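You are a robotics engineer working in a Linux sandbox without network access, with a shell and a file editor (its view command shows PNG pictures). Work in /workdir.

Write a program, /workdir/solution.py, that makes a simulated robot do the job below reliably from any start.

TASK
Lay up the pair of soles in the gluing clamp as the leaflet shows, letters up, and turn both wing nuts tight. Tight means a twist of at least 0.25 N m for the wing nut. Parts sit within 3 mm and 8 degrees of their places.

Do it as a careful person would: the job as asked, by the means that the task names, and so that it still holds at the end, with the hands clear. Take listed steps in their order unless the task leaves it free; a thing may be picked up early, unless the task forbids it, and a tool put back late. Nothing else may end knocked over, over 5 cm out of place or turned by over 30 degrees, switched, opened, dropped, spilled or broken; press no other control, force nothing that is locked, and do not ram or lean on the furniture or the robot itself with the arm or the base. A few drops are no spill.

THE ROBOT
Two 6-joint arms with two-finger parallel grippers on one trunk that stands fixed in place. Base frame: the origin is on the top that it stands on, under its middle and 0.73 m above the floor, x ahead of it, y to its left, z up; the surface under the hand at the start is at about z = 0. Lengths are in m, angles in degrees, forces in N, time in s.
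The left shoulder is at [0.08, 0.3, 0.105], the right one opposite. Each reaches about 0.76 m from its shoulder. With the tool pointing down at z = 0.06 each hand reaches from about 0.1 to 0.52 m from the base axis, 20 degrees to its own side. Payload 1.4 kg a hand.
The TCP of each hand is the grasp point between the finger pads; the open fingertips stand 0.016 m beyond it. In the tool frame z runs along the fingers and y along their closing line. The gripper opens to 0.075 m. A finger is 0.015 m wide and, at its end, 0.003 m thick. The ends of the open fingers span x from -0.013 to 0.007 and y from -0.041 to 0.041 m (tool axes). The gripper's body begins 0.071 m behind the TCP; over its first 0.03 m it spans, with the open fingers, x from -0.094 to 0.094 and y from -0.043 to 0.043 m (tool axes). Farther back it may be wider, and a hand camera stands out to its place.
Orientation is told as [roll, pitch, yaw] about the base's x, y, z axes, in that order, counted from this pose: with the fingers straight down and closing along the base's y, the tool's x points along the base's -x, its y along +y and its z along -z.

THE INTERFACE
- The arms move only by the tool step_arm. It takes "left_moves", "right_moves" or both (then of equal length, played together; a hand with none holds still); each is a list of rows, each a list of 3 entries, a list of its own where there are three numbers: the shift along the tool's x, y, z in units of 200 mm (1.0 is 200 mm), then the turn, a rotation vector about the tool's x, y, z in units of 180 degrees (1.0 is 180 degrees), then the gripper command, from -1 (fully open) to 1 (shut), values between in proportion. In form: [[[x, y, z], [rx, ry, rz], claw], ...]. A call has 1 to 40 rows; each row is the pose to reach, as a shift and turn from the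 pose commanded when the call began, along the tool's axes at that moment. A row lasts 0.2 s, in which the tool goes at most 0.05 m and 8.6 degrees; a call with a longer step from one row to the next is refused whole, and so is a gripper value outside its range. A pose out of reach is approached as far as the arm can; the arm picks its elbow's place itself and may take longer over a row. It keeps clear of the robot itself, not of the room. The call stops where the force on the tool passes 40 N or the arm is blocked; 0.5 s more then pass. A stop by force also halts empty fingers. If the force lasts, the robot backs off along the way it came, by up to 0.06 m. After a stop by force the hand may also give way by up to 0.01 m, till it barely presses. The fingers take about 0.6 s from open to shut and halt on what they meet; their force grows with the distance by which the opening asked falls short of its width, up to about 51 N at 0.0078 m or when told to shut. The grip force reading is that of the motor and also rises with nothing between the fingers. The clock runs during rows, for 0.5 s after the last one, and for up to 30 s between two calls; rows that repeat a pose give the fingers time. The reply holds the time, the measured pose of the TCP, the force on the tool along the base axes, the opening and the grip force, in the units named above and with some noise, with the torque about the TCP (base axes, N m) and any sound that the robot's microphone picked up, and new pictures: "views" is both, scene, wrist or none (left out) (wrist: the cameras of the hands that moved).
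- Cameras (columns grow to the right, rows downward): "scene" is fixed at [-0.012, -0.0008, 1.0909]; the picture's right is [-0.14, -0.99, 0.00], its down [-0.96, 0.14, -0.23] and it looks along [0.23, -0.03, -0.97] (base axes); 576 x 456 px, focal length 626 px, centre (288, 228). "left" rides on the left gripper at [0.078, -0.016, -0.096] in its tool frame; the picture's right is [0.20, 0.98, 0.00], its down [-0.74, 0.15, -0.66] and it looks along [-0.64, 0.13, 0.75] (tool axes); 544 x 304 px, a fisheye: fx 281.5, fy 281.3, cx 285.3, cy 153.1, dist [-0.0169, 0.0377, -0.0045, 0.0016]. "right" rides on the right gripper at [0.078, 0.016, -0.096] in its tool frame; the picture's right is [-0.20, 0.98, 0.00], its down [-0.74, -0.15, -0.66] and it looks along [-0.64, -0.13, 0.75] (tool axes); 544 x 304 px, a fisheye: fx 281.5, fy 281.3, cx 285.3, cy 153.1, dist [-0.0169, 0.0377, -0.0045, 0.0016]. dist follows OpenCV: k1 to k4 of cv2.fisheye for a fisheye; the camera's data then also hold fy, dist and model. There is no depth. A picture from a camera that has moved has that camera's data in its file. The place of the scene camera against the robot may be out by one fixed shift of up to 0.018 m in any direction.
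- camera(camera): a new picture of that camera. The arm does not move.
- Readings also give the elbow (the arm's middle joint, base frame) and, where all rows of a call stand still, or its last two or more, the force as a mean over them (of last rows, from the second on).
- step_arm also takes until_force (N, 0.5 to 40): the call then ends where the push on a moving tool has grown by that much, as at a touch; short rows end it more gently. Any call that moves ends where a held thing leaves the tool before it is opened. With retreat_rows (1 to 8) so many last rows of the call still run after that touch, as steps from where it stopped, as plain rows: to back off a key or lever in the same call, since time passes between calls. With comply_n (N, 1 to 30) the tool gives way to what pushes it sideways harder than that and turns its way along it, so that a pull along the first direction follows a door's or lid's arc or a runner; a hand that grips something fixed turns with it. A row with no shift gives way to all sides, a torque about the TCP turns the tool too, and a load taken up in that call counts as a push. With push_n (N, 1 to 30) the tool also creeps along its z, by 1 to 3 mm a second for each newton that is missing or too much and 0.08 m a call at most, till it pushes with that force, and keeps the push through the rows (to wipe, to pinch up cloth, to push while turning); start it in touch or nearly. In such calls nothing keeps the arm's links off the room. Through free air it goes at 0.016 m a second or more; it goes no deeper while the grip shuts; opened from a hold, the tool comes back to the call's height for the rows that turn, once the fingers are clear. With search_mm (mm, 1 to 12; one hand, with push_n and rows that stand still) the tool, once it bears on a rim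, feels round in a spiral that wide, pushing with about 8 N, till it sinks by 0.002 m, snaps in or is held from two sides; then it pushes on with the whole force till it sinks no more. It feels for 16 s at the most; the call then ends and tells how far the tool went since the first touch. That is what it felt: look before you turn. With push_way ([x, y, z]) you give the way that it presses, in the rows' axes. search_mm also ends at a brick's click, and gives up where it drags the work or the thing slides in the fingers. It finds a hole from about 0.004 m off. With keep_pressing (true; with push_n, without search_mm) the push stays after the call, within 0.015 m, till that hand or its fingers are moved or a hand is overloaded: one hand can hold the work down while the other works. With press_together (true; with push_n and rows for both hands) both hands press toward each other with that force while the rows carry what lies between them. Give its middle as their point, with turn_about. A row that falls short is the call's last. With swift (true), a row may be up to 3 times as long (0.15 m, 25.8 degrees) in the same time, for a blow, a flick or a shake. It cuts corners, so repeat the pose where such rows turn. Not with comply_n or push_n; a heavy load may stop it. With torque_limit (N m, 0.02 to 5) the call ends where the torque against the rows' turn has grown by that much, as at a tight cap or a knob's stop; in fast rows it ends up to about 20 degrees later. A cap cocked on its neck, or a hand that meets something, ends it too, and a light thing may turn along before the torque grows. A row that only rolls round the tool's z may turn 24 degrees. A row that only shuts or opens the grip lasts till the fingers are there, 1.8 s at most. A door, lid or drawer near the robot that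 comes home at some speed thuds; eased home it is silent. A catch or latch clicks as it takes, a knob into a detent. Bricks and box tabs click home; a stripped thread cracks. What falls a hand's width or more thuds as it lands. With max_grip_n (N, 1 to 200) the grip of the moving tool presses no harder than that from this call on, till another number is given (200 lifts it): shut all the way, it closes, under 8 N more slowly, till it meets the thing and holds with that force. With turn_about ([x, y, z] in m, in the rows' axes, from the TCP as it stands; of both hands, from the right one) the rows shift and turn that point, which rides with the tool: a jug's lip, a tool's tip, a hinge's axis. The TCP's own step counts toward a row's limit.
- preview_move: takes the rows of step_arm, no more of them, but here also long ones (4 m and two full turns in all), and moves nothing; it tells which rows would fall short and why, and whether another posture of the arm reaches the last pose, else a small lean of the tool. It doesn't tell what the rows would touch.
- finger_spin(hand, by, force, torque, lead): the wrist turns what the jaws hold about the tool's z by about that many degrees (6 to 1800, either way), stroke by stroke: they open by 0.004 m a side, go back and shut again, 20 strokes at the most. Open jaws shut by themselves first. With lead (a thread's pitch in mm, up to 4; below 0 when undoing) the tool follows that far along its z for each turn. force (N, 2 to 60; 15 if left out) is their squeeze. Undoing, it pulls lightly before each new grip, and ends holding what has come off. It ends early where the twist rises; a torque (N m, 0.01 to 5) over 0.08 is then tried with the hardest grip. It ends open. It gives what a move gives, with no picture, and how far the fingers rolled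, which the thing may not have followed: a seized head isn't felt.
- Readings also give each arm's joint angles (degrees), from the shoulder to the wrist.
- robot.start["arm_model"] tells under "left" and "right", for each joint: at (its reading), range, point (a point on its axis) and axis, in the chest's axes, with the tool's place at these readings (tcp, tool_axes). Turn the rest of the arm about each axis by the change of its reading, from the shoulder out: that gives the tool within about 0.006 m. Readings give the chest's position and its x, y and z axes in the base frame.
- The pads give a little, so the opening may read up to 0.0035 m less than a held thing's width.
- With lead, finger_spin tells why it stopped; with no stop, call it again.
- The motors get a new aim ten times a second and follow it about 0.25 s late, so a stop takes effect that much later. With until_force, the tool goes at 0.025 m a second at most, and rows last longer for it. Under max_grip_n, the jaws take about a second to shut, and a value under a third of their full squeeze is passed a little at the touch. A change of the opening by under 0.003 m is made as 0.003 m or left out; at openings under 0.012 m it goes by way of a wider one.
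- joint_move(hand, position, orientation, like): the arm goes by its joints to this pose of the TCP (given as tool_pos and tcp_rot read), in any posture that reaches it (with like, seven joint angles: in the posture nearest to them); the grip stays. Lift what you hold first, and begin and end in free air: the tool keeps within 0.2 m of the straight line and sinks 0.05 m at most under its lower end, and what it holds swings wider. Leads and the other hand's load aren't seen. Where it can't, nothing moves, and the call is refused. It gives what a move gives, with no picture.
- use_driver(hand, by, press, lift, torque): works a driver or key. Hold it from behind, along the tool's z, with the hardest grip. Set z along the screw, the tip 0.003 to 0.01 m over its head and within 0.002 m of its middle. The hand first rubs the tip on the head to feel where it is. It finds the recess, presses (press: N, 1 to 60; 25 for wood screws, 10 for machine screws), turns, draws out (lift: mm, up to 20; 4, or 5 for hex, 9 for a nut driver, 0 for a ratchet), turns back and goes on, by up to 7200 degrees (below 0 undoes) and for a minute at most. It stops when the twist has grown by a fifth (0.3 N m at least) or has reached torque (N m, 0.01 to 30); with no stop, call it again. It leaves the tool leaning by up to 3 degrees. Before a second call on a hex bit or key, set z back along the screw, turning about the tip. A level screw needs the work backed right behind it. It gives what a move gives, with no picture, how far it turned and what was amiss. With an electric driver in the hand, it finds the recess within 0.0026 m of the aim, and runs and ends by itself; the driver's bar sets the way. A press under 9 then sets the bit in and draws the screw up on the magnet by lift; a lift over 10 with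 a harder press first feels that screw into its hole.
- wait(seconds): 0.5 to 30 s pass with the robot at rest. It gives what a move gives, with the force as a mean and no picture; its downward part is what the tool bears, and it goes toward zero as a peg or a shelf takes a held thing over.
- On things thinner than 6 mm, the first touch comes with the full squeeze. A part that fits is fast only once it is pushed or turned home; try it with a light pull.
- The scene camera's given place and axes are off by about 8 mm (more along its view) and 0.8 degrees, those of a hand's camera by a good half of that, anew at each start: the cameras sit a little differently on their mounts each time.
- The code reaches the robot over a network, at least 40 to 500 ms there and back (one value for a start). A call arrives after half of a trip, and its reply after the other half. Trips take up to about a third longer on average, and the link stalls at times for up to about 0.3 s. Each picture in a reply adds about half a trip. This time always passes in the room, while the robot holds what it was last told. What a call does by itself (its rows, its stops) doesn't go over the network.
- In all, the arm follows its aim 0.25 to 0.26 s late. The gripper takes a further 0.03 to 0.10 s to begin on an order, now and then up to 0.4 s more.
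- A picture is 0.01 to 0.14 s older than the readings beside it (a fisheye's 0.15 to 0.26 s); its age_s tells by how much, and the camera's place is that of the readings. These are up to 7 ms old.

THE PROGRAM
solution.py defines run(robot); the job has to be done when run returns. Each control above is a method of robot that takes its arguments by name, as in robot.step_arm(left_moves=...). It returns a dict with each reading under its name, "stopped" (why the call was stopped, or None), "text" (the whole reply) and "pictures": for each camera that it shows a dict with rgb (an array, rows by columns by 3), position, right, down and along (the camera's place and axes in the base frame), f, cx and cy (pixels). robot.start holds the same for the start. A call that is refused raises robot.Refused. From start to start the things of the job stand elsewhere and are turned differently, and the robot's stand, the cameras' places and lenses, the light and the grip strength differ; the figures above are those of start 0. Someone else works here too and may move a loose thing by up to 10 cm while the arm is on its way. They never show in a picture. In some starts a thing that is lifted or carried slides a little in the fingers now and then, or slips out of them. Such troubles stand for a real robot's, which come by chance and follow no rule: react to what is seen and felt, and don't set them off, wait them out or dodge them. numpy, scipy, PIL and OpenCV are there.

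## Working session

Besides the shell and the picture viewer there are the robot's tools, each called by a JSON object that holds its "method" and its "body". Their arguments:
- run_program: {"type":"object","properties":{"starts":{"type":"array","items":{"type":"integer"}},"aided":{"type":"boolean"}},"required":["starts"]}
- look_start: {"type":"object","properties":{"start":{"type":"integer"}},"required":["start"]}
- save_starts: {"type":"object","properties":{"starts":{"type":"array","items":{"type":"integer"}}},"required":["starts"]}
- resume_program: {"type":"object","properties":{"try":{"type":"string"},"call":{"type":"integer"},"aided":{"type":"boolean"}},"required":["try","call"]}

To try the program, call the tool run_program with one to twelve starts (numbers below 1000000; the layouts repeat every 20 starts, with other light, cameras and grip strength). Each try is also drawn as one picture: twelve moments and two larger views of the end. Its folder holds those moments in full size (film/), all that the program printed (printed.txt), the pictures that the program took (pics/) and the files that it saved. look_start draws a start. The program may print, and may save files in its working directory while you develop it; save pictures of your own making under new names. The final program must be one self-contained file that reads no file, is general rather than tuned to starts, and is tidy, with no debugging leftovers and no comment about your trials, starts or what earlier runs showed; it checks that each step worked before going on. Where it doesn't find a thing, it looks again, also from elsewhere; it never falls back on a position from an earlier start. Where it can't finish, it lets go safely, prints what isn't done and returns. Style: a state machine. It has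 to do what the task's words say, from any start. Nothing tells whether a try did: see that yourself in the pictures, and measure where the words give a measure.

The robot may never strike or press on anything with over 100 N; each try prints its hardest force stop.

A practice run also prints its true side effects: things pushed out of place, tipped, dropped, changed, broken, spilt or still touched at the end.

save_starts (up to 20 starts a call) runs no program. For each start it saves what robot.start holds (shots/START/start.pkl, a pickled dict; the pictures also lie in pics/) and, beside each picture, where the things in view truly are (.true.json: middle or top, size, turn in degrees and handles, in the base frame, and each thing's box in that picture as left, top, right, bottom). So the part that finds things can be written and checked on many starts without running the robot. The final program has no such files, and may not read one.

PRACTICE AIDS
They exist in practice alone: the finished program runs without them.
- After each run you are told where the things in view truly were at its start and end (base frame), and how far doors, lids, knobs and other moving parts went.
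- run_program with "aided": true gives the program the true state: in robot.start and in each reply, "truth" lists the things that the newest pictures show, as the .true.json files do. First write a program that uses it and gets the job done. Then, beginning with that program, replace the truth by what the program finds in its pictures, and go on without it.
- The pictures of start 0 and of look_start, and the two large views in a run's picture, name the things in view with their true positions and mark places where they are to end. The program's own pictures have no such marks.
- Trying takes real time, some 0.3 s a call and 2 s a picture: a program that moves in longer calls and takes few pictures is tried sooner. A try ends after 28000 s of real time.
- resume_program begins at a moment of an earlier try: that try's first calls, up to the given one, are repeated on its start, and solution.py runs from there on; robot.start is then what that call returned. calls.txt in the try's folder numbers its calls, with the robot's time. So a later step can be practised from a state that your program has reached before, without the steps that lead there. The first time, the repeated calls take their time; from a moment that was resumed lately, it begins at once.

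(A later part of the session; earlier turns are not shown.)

```bash
cd /workdir && cat src/d_find.py src/f_rig.py
```

```text
# ---------------------------------------------------------------- finding things

def likeness(pixels, colour, variation):
    return np.exp(-(misfit(pixels, np.asarray(colour, np.float32), variation) / 5.5) ** 2)


def evidence(view, colour, solids, screens):
    """How much each pixel speaks for or against a thing of this colour, and its weight.

    A pixel that the known solids explain counts little, and one on a screen not at all.
    Also returns places where the thing may be, with their odds.
    """
    image, camera, size = view.image, view.camera, tuple(view.size)
    grid = np.mgrid[1.5:size[1]:4, 1.5:size[0]:4][::-1].transpose(1, 2, 0)
    rays = view.rays(camera, grid.reshape(-1, 2))
    solids = screens + solids
    found, walls, ranges = cast(solids, camera[:3, 3], rays)

    def enlarged(values, spread=1):
        values = cv2.dilate(np.float32(values).reshape(grid.shape[:2]), np.ones((spread, spread)))
        return cv2.resize(values, size)

    shade, variation = COLOURS[colour]
    wanted = np.maximum(likeness(image, shade, variation), 0.75 * likeness(image, np.multiply(shade, 0.6), variation))
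    some = wanted > 0.1
    explained = np.zeros(some.sum())
    looks, which = np.unique(np.c_[face_colours(solids)][2 * found + walls], axis=0, return_inverse=True)
    for index, look in enumerate(looks):
        region = enlarged(which == index, 3)[some]
        explained = np.maximum(explained, region * likeness(image[some], look[:3], look[3]))
    wanted[some] *= 1 - 0.8 * explained
    speaks = 2 * wanted - 1
    hidden = enlarged((found >= 0) & (found < len(screens)), 3)
    weight = view.clear() * (1 - hidden) * enlarged(np.minimum(0.25 / ranges, 1.3) ** 4)
    odds = pick_up(np.float32(np.maximum(speaks, 0) * weight), grid).ravel() * ranges ** 2 * (ranges < 0.5)
    places = camera[:3, 3] + rays * ranges[:, None]
    return np.float32(np.dstack([speaks * weight, weight])), places[odds > 0], odds[odds > 0]


class Finder:
    """Looks for a body by its colour and outline in several views at once."""

    trace = []
    ZONE = np.array([(0.05, -0.72), (0.6, 0.72)])

    def __init__(self, estimate, views, colour, screens=()):
        self.filter, self.random, self.views = estimate, estimate.random, views
        solids = estimate.solids(screens)[len(estimate.furniture):]
        screens = estimate.furniture + [solid for body in screens for solid in body.solids()]
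        self.maps, places, odds = zip(*(evidence(view, colour, solids, screens) for view in views))
        self.cameras = [view.camera for view in views]
        self.places = np.vstack(places)[:, :2]
        self.odds = np.concatenate(odds) * ((self.places > self.ZONE[0]) & (self.places < self.ZONE[1])).all(1)
        self.relief = Relief(estimate.solids([hand.held for hand in estimate.hands]))

    def middle(self):
        """The pose of the smallest oblong round all that has the colour, or None."""
        places = self.places[self.odds > 0.004]
        if len(places) < 500:
            return None
        turns = [turn(2, yaw) for yaw in np.arange(-30, 30, 0.5)]
        boxes = np.array([np.percentile(places @ pose[:2, :2], (0.1, 99.9), axis=0) for pose in turns])
        best = np.ptp(boxes, axis=1).prod(1).argmin()
        return turns[best] @ shift(*boxes[best].mean(0))

    def ranked(self, body, pose):
        """The views that show the body at this pose, the best first."""
        points = carry(pose, body.points)
        shown = np.array([pick_up(clues, view.project(camera, points))[:, 1].mean()
                          for view, camera, clues in zip(self.views, self.cameras, self.maps)])
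        return [self.views[index] for index in np.argsort(-shown) if shown[index] > 0.2 * shown.max()]

    @staticmethod
    def probes(body):
        """Points inside and outside the body's outline, on its lower and its upper face."""
        size = np.ptp(body.points)
        gap, rings = 1.5 * MM + 0.008 * size, []
        for prism in body.prisms[:3 if body.kind == "nut" else 1]:
            rim, ways = spread(prism.rings[0], 4 * MM + 0.05 * size * (size > 0.1))
            kept = slice(0, None, 1 + len(rim) // 60)
            rim, out = rim[kept], gap * ways[kept, ::-1] * [1, -1]
            far = np.arange(len(rim))[:, None] % 3 == 0
            inner, outer = np.where(far, 0.3 * rim.mean(0) + 0.7 * rim, rim - out), rim + out + 2 * far * out
            rings.append([carry(prism.place, np.c_[ring, np.full(len(rim), z)])
                          for ring in (inner, outer) for z in (prism.low, prism.high)])
        return np.concatenate(rings, axis=1)

    def scores(self, poses, probes):
        """Up to 1: how well the inside shows the colour, and the outside does not."""
        points = carry_all(poses, probes.reshape(-1, 3)).astype(np.float32)
        total = np.zeros(points.shape[:2] + (2,), np.float32)
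        for view, camera, clues in zip(self.views, self.cameras, self.maps):
            near = length(poses[:, :2, 3] - carry(camera, (0, 0, 0.2))[:2]) < 0.2 + np.ptp(probes) / 2
            if near.any():
                total[near] += pick_up(clues, view.project(np.float32(camera), points[near]))
        speaks = (total[..., 0] / (total[..., 1] + 0.1)).reshape(len(poses), 4, -1)
        return (speaks[:, :2].mean(1) - speaks[:, 2:].min(1)).mean(1) / 2

    def candidates(self, body, lean=0.0):
        """Distinct pairs of score and pose, the best first, from random draws that climb."""
        probes, size, rests = self.probes(body), np.ptp(body.points), np.array(resting(body.kind))
        draws, climbers, children = (2500, 24, 20) if size > 0.1 else (6000, 72, 14)

        def judged(spots, rest):
            poses = np.tile(np.eye(4), (len(spots), 1, 1))
            poses[:, :3, :3] = Rotation.from_euler("zxy", spots[:, 2:], degrees=True).as_matrix()
            poses[:, :2, 3] = spots[:, :2]
            poses = poses @ rests[rest]
            poses[:, 2, 3] -= self.relief.gap(poses, body.points, 0)
            return self.scores(poses, probes), poses

        if self.odds.sum() == 0:
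            return []
        cells = np.unique(np.round(self.places / (size / 2)) @ [1, 1000], return_inverse=True)[1]
        odds = self.odds / np.sqrt(np.bincount(cells, self.odds)[cells] + 1e-9)
        rest, yaws = self.random.integers(len(rests), size=draws), self.random.uniform(0, 360, draws)
        spots = np.c_[self.random.choice(self.places, draws, p=odds / odds.sum()), yaws,
                      self.random.normal(0, lean, (draws, 2))]
        offsets = 0.7 * carry_all(rests[rest], self.random.choice(body.points, (draws, 1)))[:, 0]
        spots[:, :2] -= Rotation.from_euler("z", yaws, degrees=True).apply(offsets)[:, :2]
        order = np.argsort(-judged(spots, rest)[0])[:1500]
        crowd = np.tril(length(spots[order, None, :2] - spots[order, :2]) < 0.03).sum(1)
        best = order[np.argsort(crowd > 7, kind="stable")[:climbers]]
        spots, rest = spots[best], rest[best]
        for scale in 0.72 ** np.arange(9):
            steps = self.random.normal(0, scale, (climbers, children, 5)) * (np.arange(children) > 0)[:, None]
            tried = (spots[:, None] + steps * [*[3 * MM + 0.04 * size] * 2, 10 if size > 0.1 else 30, lean, lean])
            scores, poses = judged(tried.reshape(-1, 5), rest.repeat(children))
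            best = scores.reshape(climbers, -1).argmax(1) + children * np.arange(climbers)
            spots = tried.reshape(-1, 5)[best]
        found = []
        for index in best[np.argsort(-scores[best])]:
            if all(apart(body, poses[index], pose) for _, pose in found):
                found.append((scores[index], poses[index]))
        return found

    def support(self, body, parent, pose, lean):
        """Put the body at a pose and fit it to the best views; returns the share of edges that fit."""
        fits = []
        self.filter.put(body, parent, pose, doubt(2.5, 0.3 + lean, 0.2 + lean, 3 if np.ptp(body.points) > 0.1 else 10))
        for view in self.ranked(body, pose)[:3]:
            self.filter.loosen(body, doubt(1.5, 0.2, 0.1, 0.5))
            view.edges = None
            self.filter.observe(view, [body], 0.35)
            fits += [] if view.edges is None else list(view.edges.fits)
            if len(fits) > 20 and np.mean(fits) < 0.35:
                break
        return sum(fits) / (len(fits) + 5)

    def settle(self, bodies, parent, lean, scout):
        """Of the scout's candidates for these bodies, place the one that the views support best."""
        start, best = self.filter.state(), (0.0, None, None)
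        found = [(score, body, pose) for body in {body.side: body for body in bodies}.values()
                 for score, pose in scout.candidates(body, lean)[:24 if body.kind == "nut" else 5]]
        for score, body, pose in sorted(found, key=lambda entry: -entry[0]):
            if score > max(0.15, best[0] - 0.9):
                share = self.support(body, parent, pose, lean or 5 * (tilt(pose) > 30))
                self.trace.append((round(float(score), 2), round(share, 2), body, body.pose))
                if share > 0.6 and share + score > best[0]:
                    best = share + score, body, self.filter.state()
                self.filter.restore(start)
        if best[1] is not None:
            self.filter.restore(best[2])
        return best[1]


def apart(body, first, second):
    """Whether a body takes up clearly different room in two poses."""
    ours, theirs = carry(first, body.points[::3]), carry(second, body.points)
    return length(ours[:, None] - theirs).min(1).max() > 5 * MM


# ---------------------------------------------------------------- motion

def line(start, end, stride, swing):
    """Poses from start (left out) to end in even steps."""
    step = between(start, end)
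    count = int(max(1, np.ceil(length(step[:3]) / stride), np.ceil(length(step[3:]) / swing)))
    return [nudged(start, step * (k + 1) / count) for k in range(count)]


def above(pose, height):
    return shift(z=height) @ pose


class Rig:
    """Moves the hands to true poses and keeps the filter up with the readings."""

    def __init__(self, robot, hands, estimate):
        self.robot, self.hands, self.filter = robot, hands, estimate
        self.stopped = None

    def play(self, hand, steps, **options):
        """One call of rows, given as poses in the tool's frame. Tells whether it ran to its end."""
        claw = float(np.clip(1 - 2 * hand.claw / FULL_OPENING, -1, 1))
        last, steps = steps[-1], [between(np.eye(4), step) for step in steps]
        rows = [[(step[:3] / 0.2).tolist(), (step[3:] / 180).tolist(), claw] for step in steps]
        reply = self.robot.step_arm(**{hand.name + "_moves": rows}, **options)
        for each in self.hands:
            before = each.joints
            each.read(reply)
            if np.abs(each.joints - before).max() > 0.3:
                self.filter.travelled(each, each.joints - before)
        self.stopped = reply["stopped"]
        # The joints hunt round their aim, so only a part of a small miss is taken for real.
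        miss = between(hand.reading, hand.aim @ last)
        known = not self.stopped and "push_n" not in options
        hand.aim = nudged(hand.reading, known * miss * min(0.7, 1.5 * MM / (length(miss[:3]) + 1e-9)))
        return not self.stopped

    def move(self, hand, poses, stride=0.03, swing=8.0, **options):
        """Lead the tool through true poses."""
        aims = [hand.aim]
        for pose in poses:
            joints = np.clip(hand.joints_for(pose), JOINT_LOW + 0.5, JOINT_HIGH - 0.5)
            aims += line(aims[-1], hand.chain(joints)[0], stride, swing)
        aims.append(aims[-1])
        return all(self.play(hand, [inverse(aims[first]) @ aim for aim in aims[first + 1:first + 41]], **options)
                   for first in range(0, len(aims) - 1, 40))

    def reach(self, hand, pose, stride):
        """Move to a nearby pose, and once more if the tool has ended clearly off it."""
        self.move(hand, [pose], stride)
        if length((hand.pose - pose)[:3, 3]) > 1.8 * MM:
            self.move(hand, [pose], stride)

    def press(self, hand, force, rows, **options):
        """Let the tool creep straight down till it pushes with a force."""
        return self.play(hand, [np.eye(4)] * rows, push_n=force, push_way=(-hand.pose[2, :3]).tolist(), **options)

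    def jaws(self, hand, opening, force=200):
        hand.claw = min(opening, FULL_OPENING)
        self.play(hand, [np.eye(4)] * 2, max_grip_n=force)

    def recall(self, hand, joints):
        """Reckon with other readings of a hand, to work through an earlier view."""
        self.filter.travelled(hand, joints - hand.joints)
        hand.joints = joints

    def look(self, hand):
        return View(hand, self.robot.camera(camera=hand.name)["pictures"][hand.name])
```

```bash
cd /workdir && cat src/e_plan.py
```

```text
# ---------------------------------------------------------------- planning

def furniture(board):
    """The leaflet's easel behind the board, the camera's pole and the feet of the arms."""
    easel = np.array([(0, 0), (0.2, 0), (0.2, 0.275)]) + (BOARD_SIZE[0] / 2 + 5 * MM, 0)
    solids = [(Prism([easel], -0.24, 0.24, "paper", step=1), board.pose @ turn(0, 90))]
    for middle, radius, high in (((0, 0), 0.055, 0.08), ((0, 0), 0.025, 1.0),
                                 ((0.06, 0.3), 0.05, 0.15), ((0.06, -0.3), 0.05, 0.15)):
        solids.append((Prism([circle(radius, middle)], 0, high, "paper"), np.eye(4)))
    return solids


class Relief:
    """How high things stand at each place of the table."""

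    CELL, CORNER, CELLS = 2 * MM, np.array([-0.1, -0.8]), np.array([450, 800])

    def __init__(self, solids):
        heights, far = np.zeros(self.CELLS, np.float32), 50.0
        for prism, pose in solids:
            corners = carry(pose, list(itertools.product(*prism.box.T)))
            low, high = self.cells(corners.min(0)), self.cells(corners.max(0)) + 1
            cells = np.mgrid[low[0]:high[0], low[1]:high[1]].reshape(2, -1).T
            eye = np.r_[corners.mean(0)[:2], far]
            rays = np.c_[cells * self.CELL + self.CORNER, np.zeros(len(cells))] - eye
            near, reach, _ = prism.hit(carry(inverse(pose), eye), rays @ pose[:3, :3])
            met = tuple(cells[near].T)
            heights[met] = np.maximum(heights[met], far * (1 - reach))
        self.maps = {0: heights}

    def cells(self, points):
        return np.clip(((points[..., :2] - self.CORNER) / self.CELL + 0.5).astype(int), 0, self.CELLS - 1)

    def under(self, points, margin=0.0):
        """The greatest height within a margin round each point."""
        radius = int(round(margin / self.CELL))
        if radius not in self.maps:
            disc = cv2.getStructuringElement(cv2.MORPH_ELLIPSE, (2 * radius + 1,) * 2)
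            self.maps[radius] = cv2.dilate(self.maps[0], disc)
        cells = self.cells(points)
        return self.maps[radius][cells[..., 0], cells[..., 1]]

    def gap(self, poses, points, margin):
        """For each pose, how far the points that it carries stay above everything."""
        points = carry_all(poses, points)
        return (points[..., 2] - self.under(points, margin)).min(1)


def gripper_points(opening, step):
    """Points on the fingers, the gripper's body, its camera and the wrist, in the tool frame."""
    finger = np.vstack([np.linspace(a, b, int(length(b - a) / step) + 2) for piece in FINGER_PIECES
                        for a, b in itertools.combinations(FINGER[piece], 2)])
    first = np.unique(np.round(finger / step * 1.5), axis=0, return_index=True)[1]
    finger = np.vstack([FINGER, finger[first]]) + [0, opening / 2, 0]
    body = np.mgrid[-0.094:0.094:13j, -0.043:0.043:7j, -0.071:-0.071:1j].reshape(3, -1).T
    upper = np.vstack([np.mgrid[-0.094:0.108:4j, -0.045:0.045:2j, -0.09:-0.13:2j].reshape(3, -1).T,
                       np.mgrid[-0.09:0:2j, -0.045:0.045:2j, -0.18:-0.23:2j].reshape(3, -1).T])
    return np.vstack([finger, finger * [1, -1, 1], body, upper])


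class Grasp:
    """The tool's pose in a part's frame, the width that it meets and how awkward it is."""

    def __init__(self, pose, width, cost, final=True):
        self.pose, self.width, self.cost, self.final = pose, width, cost, final
        self.opening = width + 10 * MM


def pinch(x, y, height, yaw, pitch):
    """The tool from above, with the lowest corner of its fingertips at a height."""
    return tool_at((x, y, height + 6 * MM * abs(np.sin(pitch * RAD))), yaw, pitch) @ shift(z=-TIP)


def grasps(part):
    flips, pitches = (0, 180), (0, -10, 10, -20, 20, -30, 30)
    if part.kind == "washer":
        return [Grasp(pinch(0, 0, 2 * MM, yaw, pitch), 22 * MM, abs(pitch) / 8)
                for yaw in range(0, 360, 30) for pitch in pitches]
    if part.kind == "bar":
        return [Grasp(pinch(x, 0, 2 * MM, yaw, pitch), 20 * MM, abs(pitch) / 8 + abs(x) * 100, final=x == 0)
                for x in (0, -35 * MM, 35 * MM) for yaw in flips for pitch in pitches]
    if part.kind == "nut":
        hub = [Grasp(pinch(0, 0, 2.5 * MM, yaw, pitch), 2 * HUB_RADIUS, abs(pitch) / 8, final=pitch == 0)
               for yaw in flips for pitch in pitches]
        tips = [Grasp(shift(z=16 * MM) @ turn(0, angle) @ tool_at((0, 0, TIP - 4.5 * MM), 90 + yaw),
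                      49 * MM, 2, final=False) for angle in (-90, -55, 55, 90) for yaw in flips]
        ends = [Grasp(shift(z=6.5 * MM) @ turn(0, angle) @ pinch(0, 0, -6 * MM, yaw, pitch) @ shift(x=2 * MM),
                      13 * MM, 2 + abs(pitch) / 8, final=False)
                for angle in (-90, 90) for yaw in flips for pitch in (0, -15, 15)]
        return hub + tips + ends
    height, width, places = 2 * MM, 51 * MM, ((-30, 2.6, 4.8), (-24, 3.1, 4.8), (-18, 3.6, 4))
    if part.kind == "pad":
        height, width, places = 3 * MM, 55 * MM, ((-30, 1.5, 2), (-24, 1.5, 2), (-15, 1.3, 1))
    return [Grasp(pinch(x * MM, y * MM * part.side, height, yaw + slant * part.side, pitch), width,
                  pitch ** 2 / 40 + abs(x + 24) / 12 + yaw / 180)
            for x, y, slant in places for yaw in flips for pitch in pitches]


class Leg:
    """One carry: which hand takes the part how, where it lets go, and how the part then rests."""

    def __init__(self, hand, grasp, target, rest=None):
        self.hand, self.grasp, self.target = hand, grasp, target
        self.final = rest is None
        self.rest = target if self.final else rest


class Planner:
    """Finds the fewest and easiest carries that bring a part to one of its goal poses."""

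    LEG, SPARE, LIFT = 12.0, 2.5, 20 * MM

    def __init__(self, hands, estimate, board, part):
        self.filter, self.board, self.part = estimate, board, part
        self.relief = Relief(estimate.solids([part]))
        self.options = [(hand, grasp) for hand in hands for grasp in grasps(part)]

    def costs(self, poses, moves, margins, step, options=None):
        """For each option and pose of the part: the cost of holding it there and through the moves."""
        table, shapes = np.full((len(self.options), len(poses)), np.inf), {}
        for row, (hand, grasp) in enumerate(self.options):
            if options is not None and not options[row]:
                continue
            if grasp.opening not in shapes:
                shapes[grasp.opening] = gripper_points(grasp.opening, step)
            tools = poses @ grasp.pose
            room = np.min([hand.room(tools)] + [hand.room(move @ tools) for move in moves], axis=0)
            able = np.flatnonzero(room > self.SPARE)
            cost = grasp.cost / 2 + 0.4 * np.maximum(9 - room[able], 0)
            for margin, price in margins:
                cost += np.where(self.relief.gap(tools[able], shapes[grasp.opening], margin) < 0.5 * MM, price, 0)
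            table[row, able] = cost
        return table

    def spots(self):
        """Free, firm places on the board: poses to let go in, poses of rest, and which rest each gives."""
        board = self.board.pose
        rests = [(np.eye(4), [np.eye(4)])]
        if self.part.kind == "nut":
            lying = resting("nut")[1]
            tipped = [shift(y=y) @ turn(0, -np.sign(y) * 15) @ shift(y=-y) for y in (-HUB_RADIUS, HUB_RADIUS)]
            rests = [(np.eye(4), [np.eye(4)] + tipped), (lying, [lying]), (lying @ turn(2, 180), [lying @ turn(2, 180)])]
        grid = [BOARD_SIZE[axis] * np.linspace(-0.44, 0.44, count) for axis, count in enumerate((13, 31))]
        places = list(itertools.product(*grid)) + [(BATTEN_X.mean(), y) for y in BATTEN_Y]
        turns = np.array([turn(2, yaw) for yaw in range(0, 360, 30)])
        frames = (np.array([board @ shift(*place) for place in places])[:, None] @ turns).reshape(-1, 4, 4)
        ground, things = Relief(self.board.solids()), Relief(self.filter.solids([self.part, self.board]))
        targets, settled, owners = [], [], []
        feet = [(x * np.ptp(BATTEN_X) / 2, y * 6 * MM, 0) for x in (1, -1) for y in (1, -1)]
        bridged = (ground.under(carry_all(frames, feet)).min(1) > BOARD_Z + 3 * MM) & (np.ptp(self.part.points) > 0.1)
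        for rest, releases in rests:
            points = carry_all(frames, carry(rest, self.part.points))
            top = ground.under(points, 8 * MM).max(1)
            around = points + 0.1 * (points - frames[:, None, :3, 3])
            firm = bridged | (ground.under(around).min(1) > np.maximum(top - MM, BOARD_Z / 2))
            for index in np.flatnonzero(firm & (things.under(points, 14 * MM).max(1) == 0)):
                frame = shift(z=top[index] - frames[index, 2, 3]) @ frames[index]
                targets += [frame @ release for release in releases]
                owners += [len(settled)] * len(releases)
                settled.append(frame @ rest)
        return np.array(targets), np.array(settled), np.array(owners)

    def plan(self, pose, goals, entry, holder=None):
        """The legs from a pose to a goal, or None; `entry` lists the moves needed at the goal.

        With a holder, a pair of hand and grasp, the part is already in that hand.
        """
        tight, lift = [(0, np.inf), (2 * MM, 8), (4 * MM, 1.5), (8 * MM, 1)], [shift(z=self.LIFT)]
        if holder is None:
            first = self.costs(pose[None], lift, tight, 4 * MM)[:, 0]
        else:
            first = np.r_[0, np.full(len(self.options), np.inf)]
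            self.options.insert(0, holder)
        last = self.costs(goals, entry, tight, 4 * MM, [grasp.final for _, grasp in self.options])
        total = first + last.min(1)
        row = total.argmin()
        direct = [Leg(*self.options[row], goals[last[row].argmin()])]
        if total[row] < self.LEG:
            return direct
        targets, rests, owners = self.spots()
        if not len(targets):
            return direct if np.isfinite(total[row]) else None
        loose = [(10 * MM, np.inf)]
        put, take = self.costs(targets, lift, loose, 14 * MM), self.costs(rests, lift, loose, 14 * MM)
        detour = 6 * (length(targets[:, :3, 3] - pose[:3, 3]) + length(targets[:, :3, 3] - goals[0, :3, 3]))
        best, least, trail, reached = direct, total[row], [], first
        for _ in range(3):
            arrive = reached[:, None] + put + detour + self.LEG
            carriers, onward = arrive.argmin(0), arrive.min(0) + take[:, owners]
            trail.append((carriers, onward.argmin(1)))
            reached = onward.min(1)
            total = reached + last.min(1)
            row = total.argmin()
            if total[row] < least:
                best, least = [Leg(*self.options[row], goals[last[row].argmin()])], total[row]
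                for carriers, spots in trail[::-1]:
                    spot = spots[row]
                    row = carriers[spot]
                    best.insert(0, Leg(*self.options[row], targets[spot], rests[owners[spot]]))
        return best if np.isfinite(least) else None


def within_reach(hand, pose, points, relief, margin, floor):
    """The pose, leant outward as far as the reach needs and raised to keep its gap above things."""
    bearing = unit(hand.posture(pose)[:2])
    leans = np.array([nudged(pose, np.r_[0, 0, 0, lean * bearing[1], -lean * bearing[0], 0])
                      for lean in np.arange(0, 50, 2.0)])
    lowest = carry_all(leans, points)[..., 2].min(1)
    leans[:, 2, 3] += np.maximum(np.maximum(8 * MM - relief.gap(leans, points, margin), floor - lowest), 0)
    able = np.flatnonzero(hand.room(leans) > 1.5)
    return leans[able[0]] if len(able) else None


def route(hand, start, end, points, relief, floor=0.0):
    """Poses that lead up from the start, across above everything and down to the end, or None."""
    first, last = hand.posture(start), hand.posture(end)
    count = int(max(length((last - first)[:2]) / 0.02, np.abs(last - first)[3:].max() / 7)) + 2
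    across = np.array([hand.posed(posture) for posture in np.linspace(first, last, count)])
    for margin in (24 * MM, 12 * MM, 6 * MM):
        lowest = carry_all(across, points)[..., 2].min(1)
        rise = np.maximum(12 * MM - relief.gap(across, points, margin), floor - lowest)
        height = (across[:, 2, 3] + np.maximum(rise, 0)).max()
        up, down = ([shift(z=z - pose[2, 3]) @ pose for z in np.arange(pose[2, 3] + 0.015, height, 0.015)]
                    for pose in (start, end))
        level = [shift(z=height - pose[2, 3]) @ pose for pose in across]
        poses = [pose if hand.room(pose) > 1.5 else within_reach(hand, pose, points, relief, margin, 0)
                 for pose in up + level + down[::-1]]
        if all(pose is not None for pose in poses):
            return poses + [end]
    return None
```

```bash
cd /workdir && cat src/g_job.py
```

```text
# ---------------------------------------------------------------- the job

GRIP = {"midsole": 16, "footbed": 16, "bar": 200, "nut": 200}


class Seat:
    """A place in the clamp, in the bed's frame, and the part that has been put there."""

    def __init__(self, name, kind, side, pose, clear):
        self.name, self.kind, self.side, self.pose = name, kind, side, pose
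        self.rise = clear - pose[2, 3]
        self.part = None

    def goals(self, bed):
        """The poses in which a part fits here."""
        step = {"bar": 180, "washer": 30, "nut": 10}.get(self.kind, 360)
        return np.array([bed.pose @ self.pose @ turn(2, yaw) for yaw in range(0, 360, step)])

    def entry(self, bed):
        """The moves that a hand needs room for when it holds a part at the seat."""
        axis = bed.pose @ self.pose
        turns = (-60, -120, -180) if self.kind == "nut" else ()
        return [shift(z=self.rise)] + [axis @ turn(2, yaw) @ inverse(axis) for yaw in turns]


def seats():
    """The leaflet's steps in their order."""
    steps, level = [], PLATE
    for kind in ("outsole", "midsole", "footbed", "pad"):
        steps += [Seat(f"{name} {kind}", kind, side, shift(0, side * SOLE_Y, level), PIN_TOP + 4 * MM)
                  for name, side in (("left", 1), ("right", -1))]
        level += THICKNESS[kind]
    level -= GROOVE_DEPTH
    for kind, height in (("bar", level), ("washer", level + THICKNESS["bar"]), ("nut", STUD_TOP - LEAD_IN)):
        steps += [Seat(f"{name} {kind}", kind, 0, flat(x, 0, height, 90), STUD_TOP + 4 * MM)
                  for name, x in (("toe", STUD_X), ("heel", -STUD_X))]
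    return steps


def note(*words):
    print(*words, flush=True)


class Job:
    """The state machine. Each state is a method that returns the next state."""

    TRIES = 14

    def __init__(self, robot):
        self.hands = [Hand(1, robot.start), Hand(-1, robot.start)]
        self.bed, self.board, self.seats = Body("bed", "bed"), Body("board", "board"), seats()
        self.parts = [Body(seat.name if seat.side else seat.kind, seat.kind, seat.side) for seat in self.seats]
        self.filter = Filter(self.hands, [self.bed, self.board] + self.parts)
        self.rig = Rig(robot, self.hands, self.filter)
        self.seat = self.part = self.leg = None
        self.tries = 0

    def run(self):
        state = self.survey
        while state is not None:
            state = state()

    # ------------------------------------------------------------ getting about

    def shape(self, hand):
        """Points of the gripper and of what it holds, in the tool frame."""
        points = gripper_points(hand.width, 10 * MM)
        return points if hand.held is None else np.vstack([points, carry(hand.held.local, hand.held.points)])

    def relief(self):
        return Relief(self.filter.solids([hand.held for hand in self.hands]))

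    def go(self, hand, pose, floor=0.0):
        """Take a hand over everything to a pose, with the other hand out of the way."""
        other = self.hands[hand is self.hands[0]]
        if other.side * other.pose[1, 3] < 0.4 and other.side * pose[1, 3] > other.side * other.pose[1, 3] - 0.5:
            self.park(other)
        poses = route(hand, hand.pose, pose, self.shape(hand), self.relief(), floor)
        return poses is not None and self.rig.move(hand, poses)

    def park(self, hand):
        pose = tool_at((0.26, 0.47 * hand.side, 0.14), 0)
        poses = route(hand, hand.pose, pose, self.shape(hand), self.relief(), BOARD_Z + STUD_TOP + 10 * MM)
        self.rig.move(hand, poses or [above(hand.pose, 0.05), pose])

    def hover(self, hand, pose, height):
        """A pose within reach at a height over another."""
        raised = within_reach(hand, above(pose, height), self.shape(hand), self.relief(), 4 * MM, 0)
        return above(pose, height) if raised is None else raised

    # ------------------------------------------------------------ looking

    def look(self, hand):
        """A new picture, with the hand's errors brought up to date from the clamp and the board."""
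        return self.anchor(self.rig.look(hand))

    def anchor(self, view):
        self.filter.loosen(self.bed, doubt(0.1, 0, 0, 0.04))
        laid = [seat.part for seat in self.seats if seat.part is not None and seat.part.kind != "nut"]
        view.anchored = self.filter.observe(view, [self.bed] + laid[-6:] + [self.board], 0.45)
        return view

    def measure(self, view, body, *doubts):
        """Fit a body to a view, with ever wider doubt about it while it fits badly."""
        start, best = self.filter.state(), (0.0, None)
        for sigmas, enough in zip(doubts, (0.72, 0.6, 0)):
            self.filter.restore(start)
            self.filter.loosen(body, sigmas)
            share = self.filter.observe(view, [body], 0.45)
            if share > best[0] + 0.1 * (best[0] >= 0.45):
                best = share, self.filter.state()
            if best[0] > enough:
                break
        self.filter.restore(best[1] if best[0] >= 0.45 else start)
        return best[0] >= 0.45

    def likeliest(self, view, body, poses, sigmas):
        """Fit a body from each of several poses and keep the best; the first is favoured a little."""
        start, best = self.filter.state(), (-1.0, None)
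        for index, pose in enumerate(poses):
            self.filter.restore(start)
            self.filter.put(body, body.parent, pose, sigmas)
            share = self.filter.observe(view, [body], 0) - 0.04 * (index > 0)
            if share > best[0]:
                best = share, self.filter.state()
        self.filter.restore(best[1] if best[0] >= 0.45 else start)
        return best[0] >= 0.45

    def measure_resting(self, view, part):
        lean = 6 if part.kind == "nut" and tilt(part.pose) > 30 else 0.2
        return self.measure(view, part, doubt(2, 0.2, lean, 3), doubt(6, 0.3, lean, 6), doubt(5, 3, 4 + lean, 6))

    def measure_held(self, view, part):
        return self.measure(view, part, np.array([0.7 * MM, 0.3 * MM, 0.2 * MM, 0.3, 0.7, 0.7]),
                            np.array([4 * MM, 0.7 * MM, 1.5 * MM, 1.5, 6, 3]))

    # ------------------------------------------------------------ states

    def survey(self):
        raise NotImplementedError

    def orient(self, views):
        """Find the board and the clamp in views of both hands, and learn the arms' errors from them."""
        if not self.find_board(views, 20):
            return False
        finder = Finder(self.filter, views, "steel")
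        found = finder.candidates(self.bed)
        if not found:
            return False
        rough = flat(*found[0][1][:2, 3], BOARD_Z, heading(found[0][1]))
        ranked = finder.ranked(self.bed, rough)
        finders = [[Finder(self.filter, [view], "steel") for view in [v for v in ranked if v.hand is hand][:3]]
                   for hand in self.hands]
        self.filter.put(self.bed, None, rough, doubt(30, 0.2, 0.05, 5))
        return self.lock(finders[0], range(4)) and self.lock(finders[1], [0]) and self.find_board(views, 6)

    def find_board(self, views, millimetres):
        self.board.local = None
        pose = Finder(self.filter, views, "mat").middle()
        if pose is not None:
            self.filter.put(self.board, None, pose, doubt(millimetres, 0.2, 0.05, millimetres / 6))
            self.filter.furniture = furniture(self.board)
        return pose is not None

    def lock(self, finders, quarters):
        """Fit one hand's view to the clamp, whose square plate may be turned by these quarter turns."""
        start, rough = self.filter.state(), self.bed.pose
        for finder in finders:
            view, results = finder.views[0], []
            poses = [pose for _, pose in finder.candidates(self.bed)[:4]] or [rough]
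            seen = min(poses, key=lambda pose: length((pose - rough)[:2, 3]))
            for quarter in quarters:
                self.rig.recall(view.hand, view.joints)
                self.bed.local = rough @ turn(2, 90 * quarter)
                yaw = heading(self.bed.pose) + wrap(heading(seen) - heading(rough), 90)
                self.filter.suggest(view, self.bed, flat(*seen[:2, 3], BOARD_Z, yaw))
                results.append((self.filter.observe(view, [self.bed]), self.filter.state()))
                self.filter.restore(start)
            note("lock", *[r[0] for r in results])
            share, state = max(results, key=lambda result: result[0])
            if share > 0.72:
                self.filter.restore(state)
                return True
        return False

    def find(self, views, bodies, lean=0.0):
        """Look for one of some like bodies in all views together, then in each alone. Returns it, or None."""
        colour = bodies[0].prisms[0].colour
        screens = [part for part in self.parts if part.local is not None and not lean]
        finder = Finder(self.filter, views, colour, screens)
        scouts = (Finder(self.filter, [view], colour, screens) for view in views if len(views) > 1)
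        found = (finder.settle(bodies, self.board, lean, scout) for scout in itertools.chain([finder], scouts))
        return next(filter(None, found), None)

    def find_parts(self, views, lean=0.0):
        """Look in the views for every part whose place is not known, the big ones first."""
        for kind in dict.fromkeys(part.kind for part in self.parts):
            lost = [part for part in self.parts if part.kind == kind and part.local is None]
            while lost and self.find(views, lost, lean):
                lost = [part for part in lost if part.local is None]

    def choose(self):
        """Take up the leaflet's next step."""
        self.seat = next((seat for seat in self.seats if seat.part is None), None)
        if self.seat is None:
            return self.retighten
        laid = [seat.part for seat in self.seats]
        free = [part for part in self.parts if (part.kind, part.side) == (self.seat.kind, self.seat.side)
                and part not in laid]
        goal = (self.bed.pose @ self.seat.pose)[:3, 3]
        self.part = min(free, key=lambda part: np.inf if part.local is None else length(part.pose[:3, 3] - goal))
        self.tries = 0
        note("Step:", self.seat.name)
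        return self.plan

    def plan(self):
        """Decide on the next carry of the part."""
        self.tries += 1
        if self.tries > self.TRIES:
            return self.give_up
        if self.part.local is None:
            return self.search
        planner = Planner(self.hands, self.filter, self.board, self.part)
        holder = None
        if self.part.parent in self.hands:
            hand, grasp = self.part.parent, self.leg.grasp
            holder = hand, Grasp(inverse(self.part.local), grasp.width, 0, grasp.final and self.leg.final)
        legs = planner.plan(self.part.pose, self.seat.goals(self.bed), self.seat.entry(self.bed), holder)
        if legs is None:
            note("No way found to carry the", self.part.name)
            return self.give_up if holder else self.search
        self.leg = legs[0]
        return self.carry if holder else self.approach

    def approach(self):
        """Bring the open hand over the part and find the part exactly."""
        hand, grasp, part = self.leg.hand, self.leg.grasp, self.part
        planned = part.pose
        hand.claw = grasp.opening + 12 * MM
        if not self.go(hand, self.hover(hand, planned @ grasp.pose, 0.055), self.floor(hand, planned)):
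            return self.plan
        if not self.measure_resting(self.look(hand), part):
            return self.search
        change = between(planned, part.pose)
        if length(change[:3]) > 8 * MM or length(change[3:]) > 7:
            return self.plan
        return self.grip

    def floor(self, hand, pose):
        """Long ways lead over the height of the studs, wherever the clamp may have been put meanwhile."""
        return BOARD_Z + STUD_TOP + 10 * MM if length((hand.pose - pose)[:2, 3]) > 0.1 else 0.0

    def grip(self):
        """Close on the part, lift it and see how it sits in the fingers."""
        hand, grasp, part, rig = self.leg.hand, self.leg.grasp, self.part, self.rig
        top = carry(part.pose, part.points)[:, 2].max()
        hand.claw = grasp.opening
        tool = part.pose @ grasp.pose
        rig.move(hand, [above(tool, min(top - carry(tool, (0, 0, TIP))[2] + 7 * MM, Planner.LIFT))], stride=0.012)
        if not self.measure_resting(self.look(hand), part):
            return self.search
        tool = part.pose @ grasp.pose
        rig.move(hand, [above(tool, 5 * MM)], stride=5 * MM)
        rig.reach(hand, tool, 3 * MM)
        if length((hand.pose - tool)[:3, 3]) < 3.5 * MM:
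            rig.jaws(hand, 0, GRIP.get(part.kind, 30))
        if not 0.75 * grasp.width - 1.5 * MM < hand.width < grasp.width + 3.5 * MM:
            note("The fingers did not close well on the", part.name)
            rig.jaws(hand, grasp.opening)
            rig.move(hand, [above(hand.pose, Planner.LIFT)], stride=0.01)
            return self.plan
        seated = inverse(hand.pose) @ part.pose
        seated[1, 3] += (inverse(grasp.pose) - seated)[1, 3]
        self.filter.put(part, hand, hand.pose @ seated, np.array([MM, 0.6 * MM, 0.6 * MM, 0.7, 1.5, 1.5]))
        hand.held = part
        if part.kind in FOAM:
            part.prisms = build(part.kind, part.side, min(1.0, hand.width / grasp.width))
        rig.move(hand, [above(hand.pose, Planner.LIFT)], stride=6 * MM)
        if self.holding():
            self.measure_held(rig.look(hand), part)
        return self.carry

    def holding(self):
        return self.leg.hand.width > 0.6 * self.leg.grasp.width

    def target(self, height=0.0):
        """The tool's pose that holds the part at a height over where it is to be let go."""
        goal = self.leg.target
        if self.leg.final:
            goals = self.seat.goals(self.bed)
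            goal = goals[np.einsum("nij,ij->n", goals[:, :3, :3], goal[:3, :3]).argmax()]
        return above(goal, height) @ inverse(self.part.local)

    def carry(self):
        """Take the part over its place and line it up there."""
        hand, rise = self.leg.hand, self.seat.rise if self.leg.final else 8 * MM
        if not self.holding():
            return self.dropped
        if min(hand.room(self.target()), hand.room(self.target(rise))) < 0.8:
            return self.plan
        arrived = self.go(hand, self.hover(hand, self.target(), rise + 8 * MM))
        for height in (4 * MM, 0):
            if not self.holding():
                return self.dropped
            if not arrived:
                return self.plan
            view = self.look(hand)
            if self.leg.final and view.anchored < 0.45:
                return self.search
            self.measure_held(view, self.part)
            arrived = self.rig.move(hand, [self.target(rise + height)], stride=5 * MM)
        return self.insert if self.leg.final else self.set_down

    def lower(self, start, end, stage):
        """Lower the held part in stages; tells whether nothing held it up."""
        hand = self.leg.hand
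        for height in np.linspace(start, end, int(np.ceil((start - end) / stage)) + 1)[1:]:
            self.rig.move(hand, [self.target(height)], stride=3 * MM)
            if (hand.pose - self.target(height))[2, 3] > 3 * MM or not self.holding():
                return False
        return True

    def set_down(self):
        """Put the part down on the board, to be taken anew."""
        self.lower(8 * MM, -0.5 * MM, 5 * MM)
        if not self.holding():
            return self.dropped
        self.let_go(None, self.leg.rest, 0.045)
        return self.plan

    def let_go(self, parent, pose, height):
        hand = self.leg.hand
        self.rig.jaws(hand, self.leg.grasp.opening - 2 * MM)
        self.filter.put(self.part, parent, pose, doubt(1.5, 0.4, 0.3, 1.5))
        self.part.prisms = build(self.part.kind, self.part.side)
        hand.held = None
        self.rig.move(hand, [above(hand.pose, Planner.LIFT), self.hover(hand, hand.pose, height)], stride=8 * MM)

    def insert(self):
        """Lower the part between the pins or onto the stud."""
        hand, seat, part, rig = self.leg.hand, self.seat, self.part, self.rig
        rig.move(hand, [self.target(seat.rise - 2.5 * MM)], stride=3 * MM)
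        entered = self.lower(seat.rise - 2.5 * MM, max(seat.rise - 11 * MM, -MM), 3 * MM)
        if not entered and not seat.side and self.holding():
            rig.press(hand, 8, 4, search_mm=4)
        if entered or not seat.side:
            self.lower((hand.pose - self.target())[2, 3], -1.5 * MM, 10 * MM)
        if part.kind == "bar" and (hand.pose - self.target())[2, 3] < 5 * MM:
            self.work_in()
        if not self.holding():
            return self.dropped
        self.measure_held(self.look(hand), part)
        if not self.sits(inverse(self.bed.pose) @ part.pose, 2.5 * MM, 3.5 * MM):
            note("The", part.name, "did not go down into its place")
            rig.move(hand, [above(hand.pose, (self.target(seat.rise) - hand.pose)[2, 3])], stride=5 * MM)
            return self.plan
        if part.kind == "nut":
            return self.run_down
        self.let_go(self.bed, self.bed.pose @ seat.pose @ turn(2, heading(inverse(self.bed.pose @ seat.pose) @ part.pose)),
                    max(seat.rise, 0.045))
        return self.check

    def work_in(self):
        """Wag the bar on its stud, so that it finds the grooves and squares up the pads."""
        seat, tool = self.bed.pose @ self.seat.pose, self.target(-2 * MM)
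        phases = np.arange(1, 39) * 30 * RAD
        poses = [seat @ flat(0, size * 2.5 * MM * np.sin(phase / 2 * 3), 0, size * 6 * np.sin(phase)) @ inverse(seat) @ tool
                 for phase, size in zip(phases, np.minimum(np.linspace(3, 0, len(phases)), 1))]
        self.rig.move(self.leg.hand, poses)

    def sits(self, pose, across, up):
        """Whether a pose in the bed's frame is that of the current seat."""
        error = inverse(self.seat.pose) @ pose
        period = {"bar": 180, "washer": 1, "nut": 1}.get(self.seat.kind, 360)
        heights = carry(error, self.part.points)[:, 2] - self.part.points[:, 2]
        return (length(error[:2, 3]) < across and heights.max() < up
                and abs(wrap(heading(error), period)) < 4)

    def check(self):
        """See that the part lies in its place."""
        view, part = self.look(self.leg.hand), self.part
        if part.kind == "bar":
            cocked = [shift(y=-y) @ turn(0, 9 * np.sign(y)) @ shift(y=y) for y in (0.01, -0.01)]
            poses = [part.pose @ change for change in [np.eye(4), shift(z=GROOVE_DEPTH)] + cocked]
            seen = self.likeliest(view, part, poses, doubt(0.8, 0.3, 0.3, 1.5))
        else:
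            seen = self.measure_resting(view, part)
        if not seen:
            return self.search
        if not self.sits(part.local, 2.5 * MM, 2 * MM if part.kind == "bar" else 3.5 * MM):
            note("The", self.part.name, "lies out of place")
            return self.plan
        self.seat.part = self.part
        return self.choose

    def dropped(self):
        note("The", self.part.name, "slipped out of the fingers")
        self.leg.hand.held = self.part.parent = self.part.local = None
        return self.search

    def search(self):
        return self.give_up

    def run_down(self):
        """Turn the nut down in strokes of half a turn till the twist rises."""
        hand, nut, rig = self.leg.hand, self.part, self.rig
        stud = self.bed.pose @ self.seat.pose
        first = self.target()
        self.filter.put(nut, self.bed, self.leg.target, doubt(0.3, 1, 0.3, 3))
        hand.held = None
        for stroke in range(24):
            sink = min(stroke * 0.6 * MM, 6.5 * MM)
            if stroke:
                rig.jaws(hand, 0.06)
                rig.move(hand, self.swept(stud, above(first, -sink), turned, 0))
                rig.reach(hand, above(first, -sink), 3 * MM)
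                if stroke % 3 == 0:
                    self.look(hand)
                rig.jaws(hand, 0, 200)
            start = hand.pose
            options = {"push_n": 5} if stroke < 2 else {}
            free = rig.move(hand, self.swept(stud, start, 0, -180), torque_limit=0.25, **options)
            turned = wrap(heading(hand.pose) - heading(first) + 90) - 90
            note("stroke", stroke, "turned", turned, "z", (hand.pose - first)[2, 3] * 1000, "w", hand.width * 1000,
                 "T", hand.torque, "F", hand.force, rig.stopped)
            if not free:
                break
        for _ in range(6):
            if abs(hand.torque[2]) > 0.6:
                break
            rig.move(hand, self.swept(stud, hand.pose, 0, -4))
            note(" more", heading(hand.pose) - heading(first), hand.torque, hand.force, hand.width)
        rig.jaws(hand, 0.06)
        rig.move(hand, [above(hand.pose, 0.03)], stride=8 * MM)
        self.look(hand)
        self.seat.part = nut
        return self.choose

    @staticmethod
    def swept(axis, pose, start, end):
        """The pose carried round a frame's z from one angle to another."""
        angles = np.linspace(start, end, int(abs(end - start) / 7.5) + 2)[1:]
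        return [axis @ turn(2, angle) @ inverse(axis) @ pose for angle in angles]

    def retighten(self):
        return None

    def give_up(self):
        note("Not done:", ", ".join(seat.name for seat in self.seats if seat.part is None))


def run(robot):
    Job(robot).run()
```

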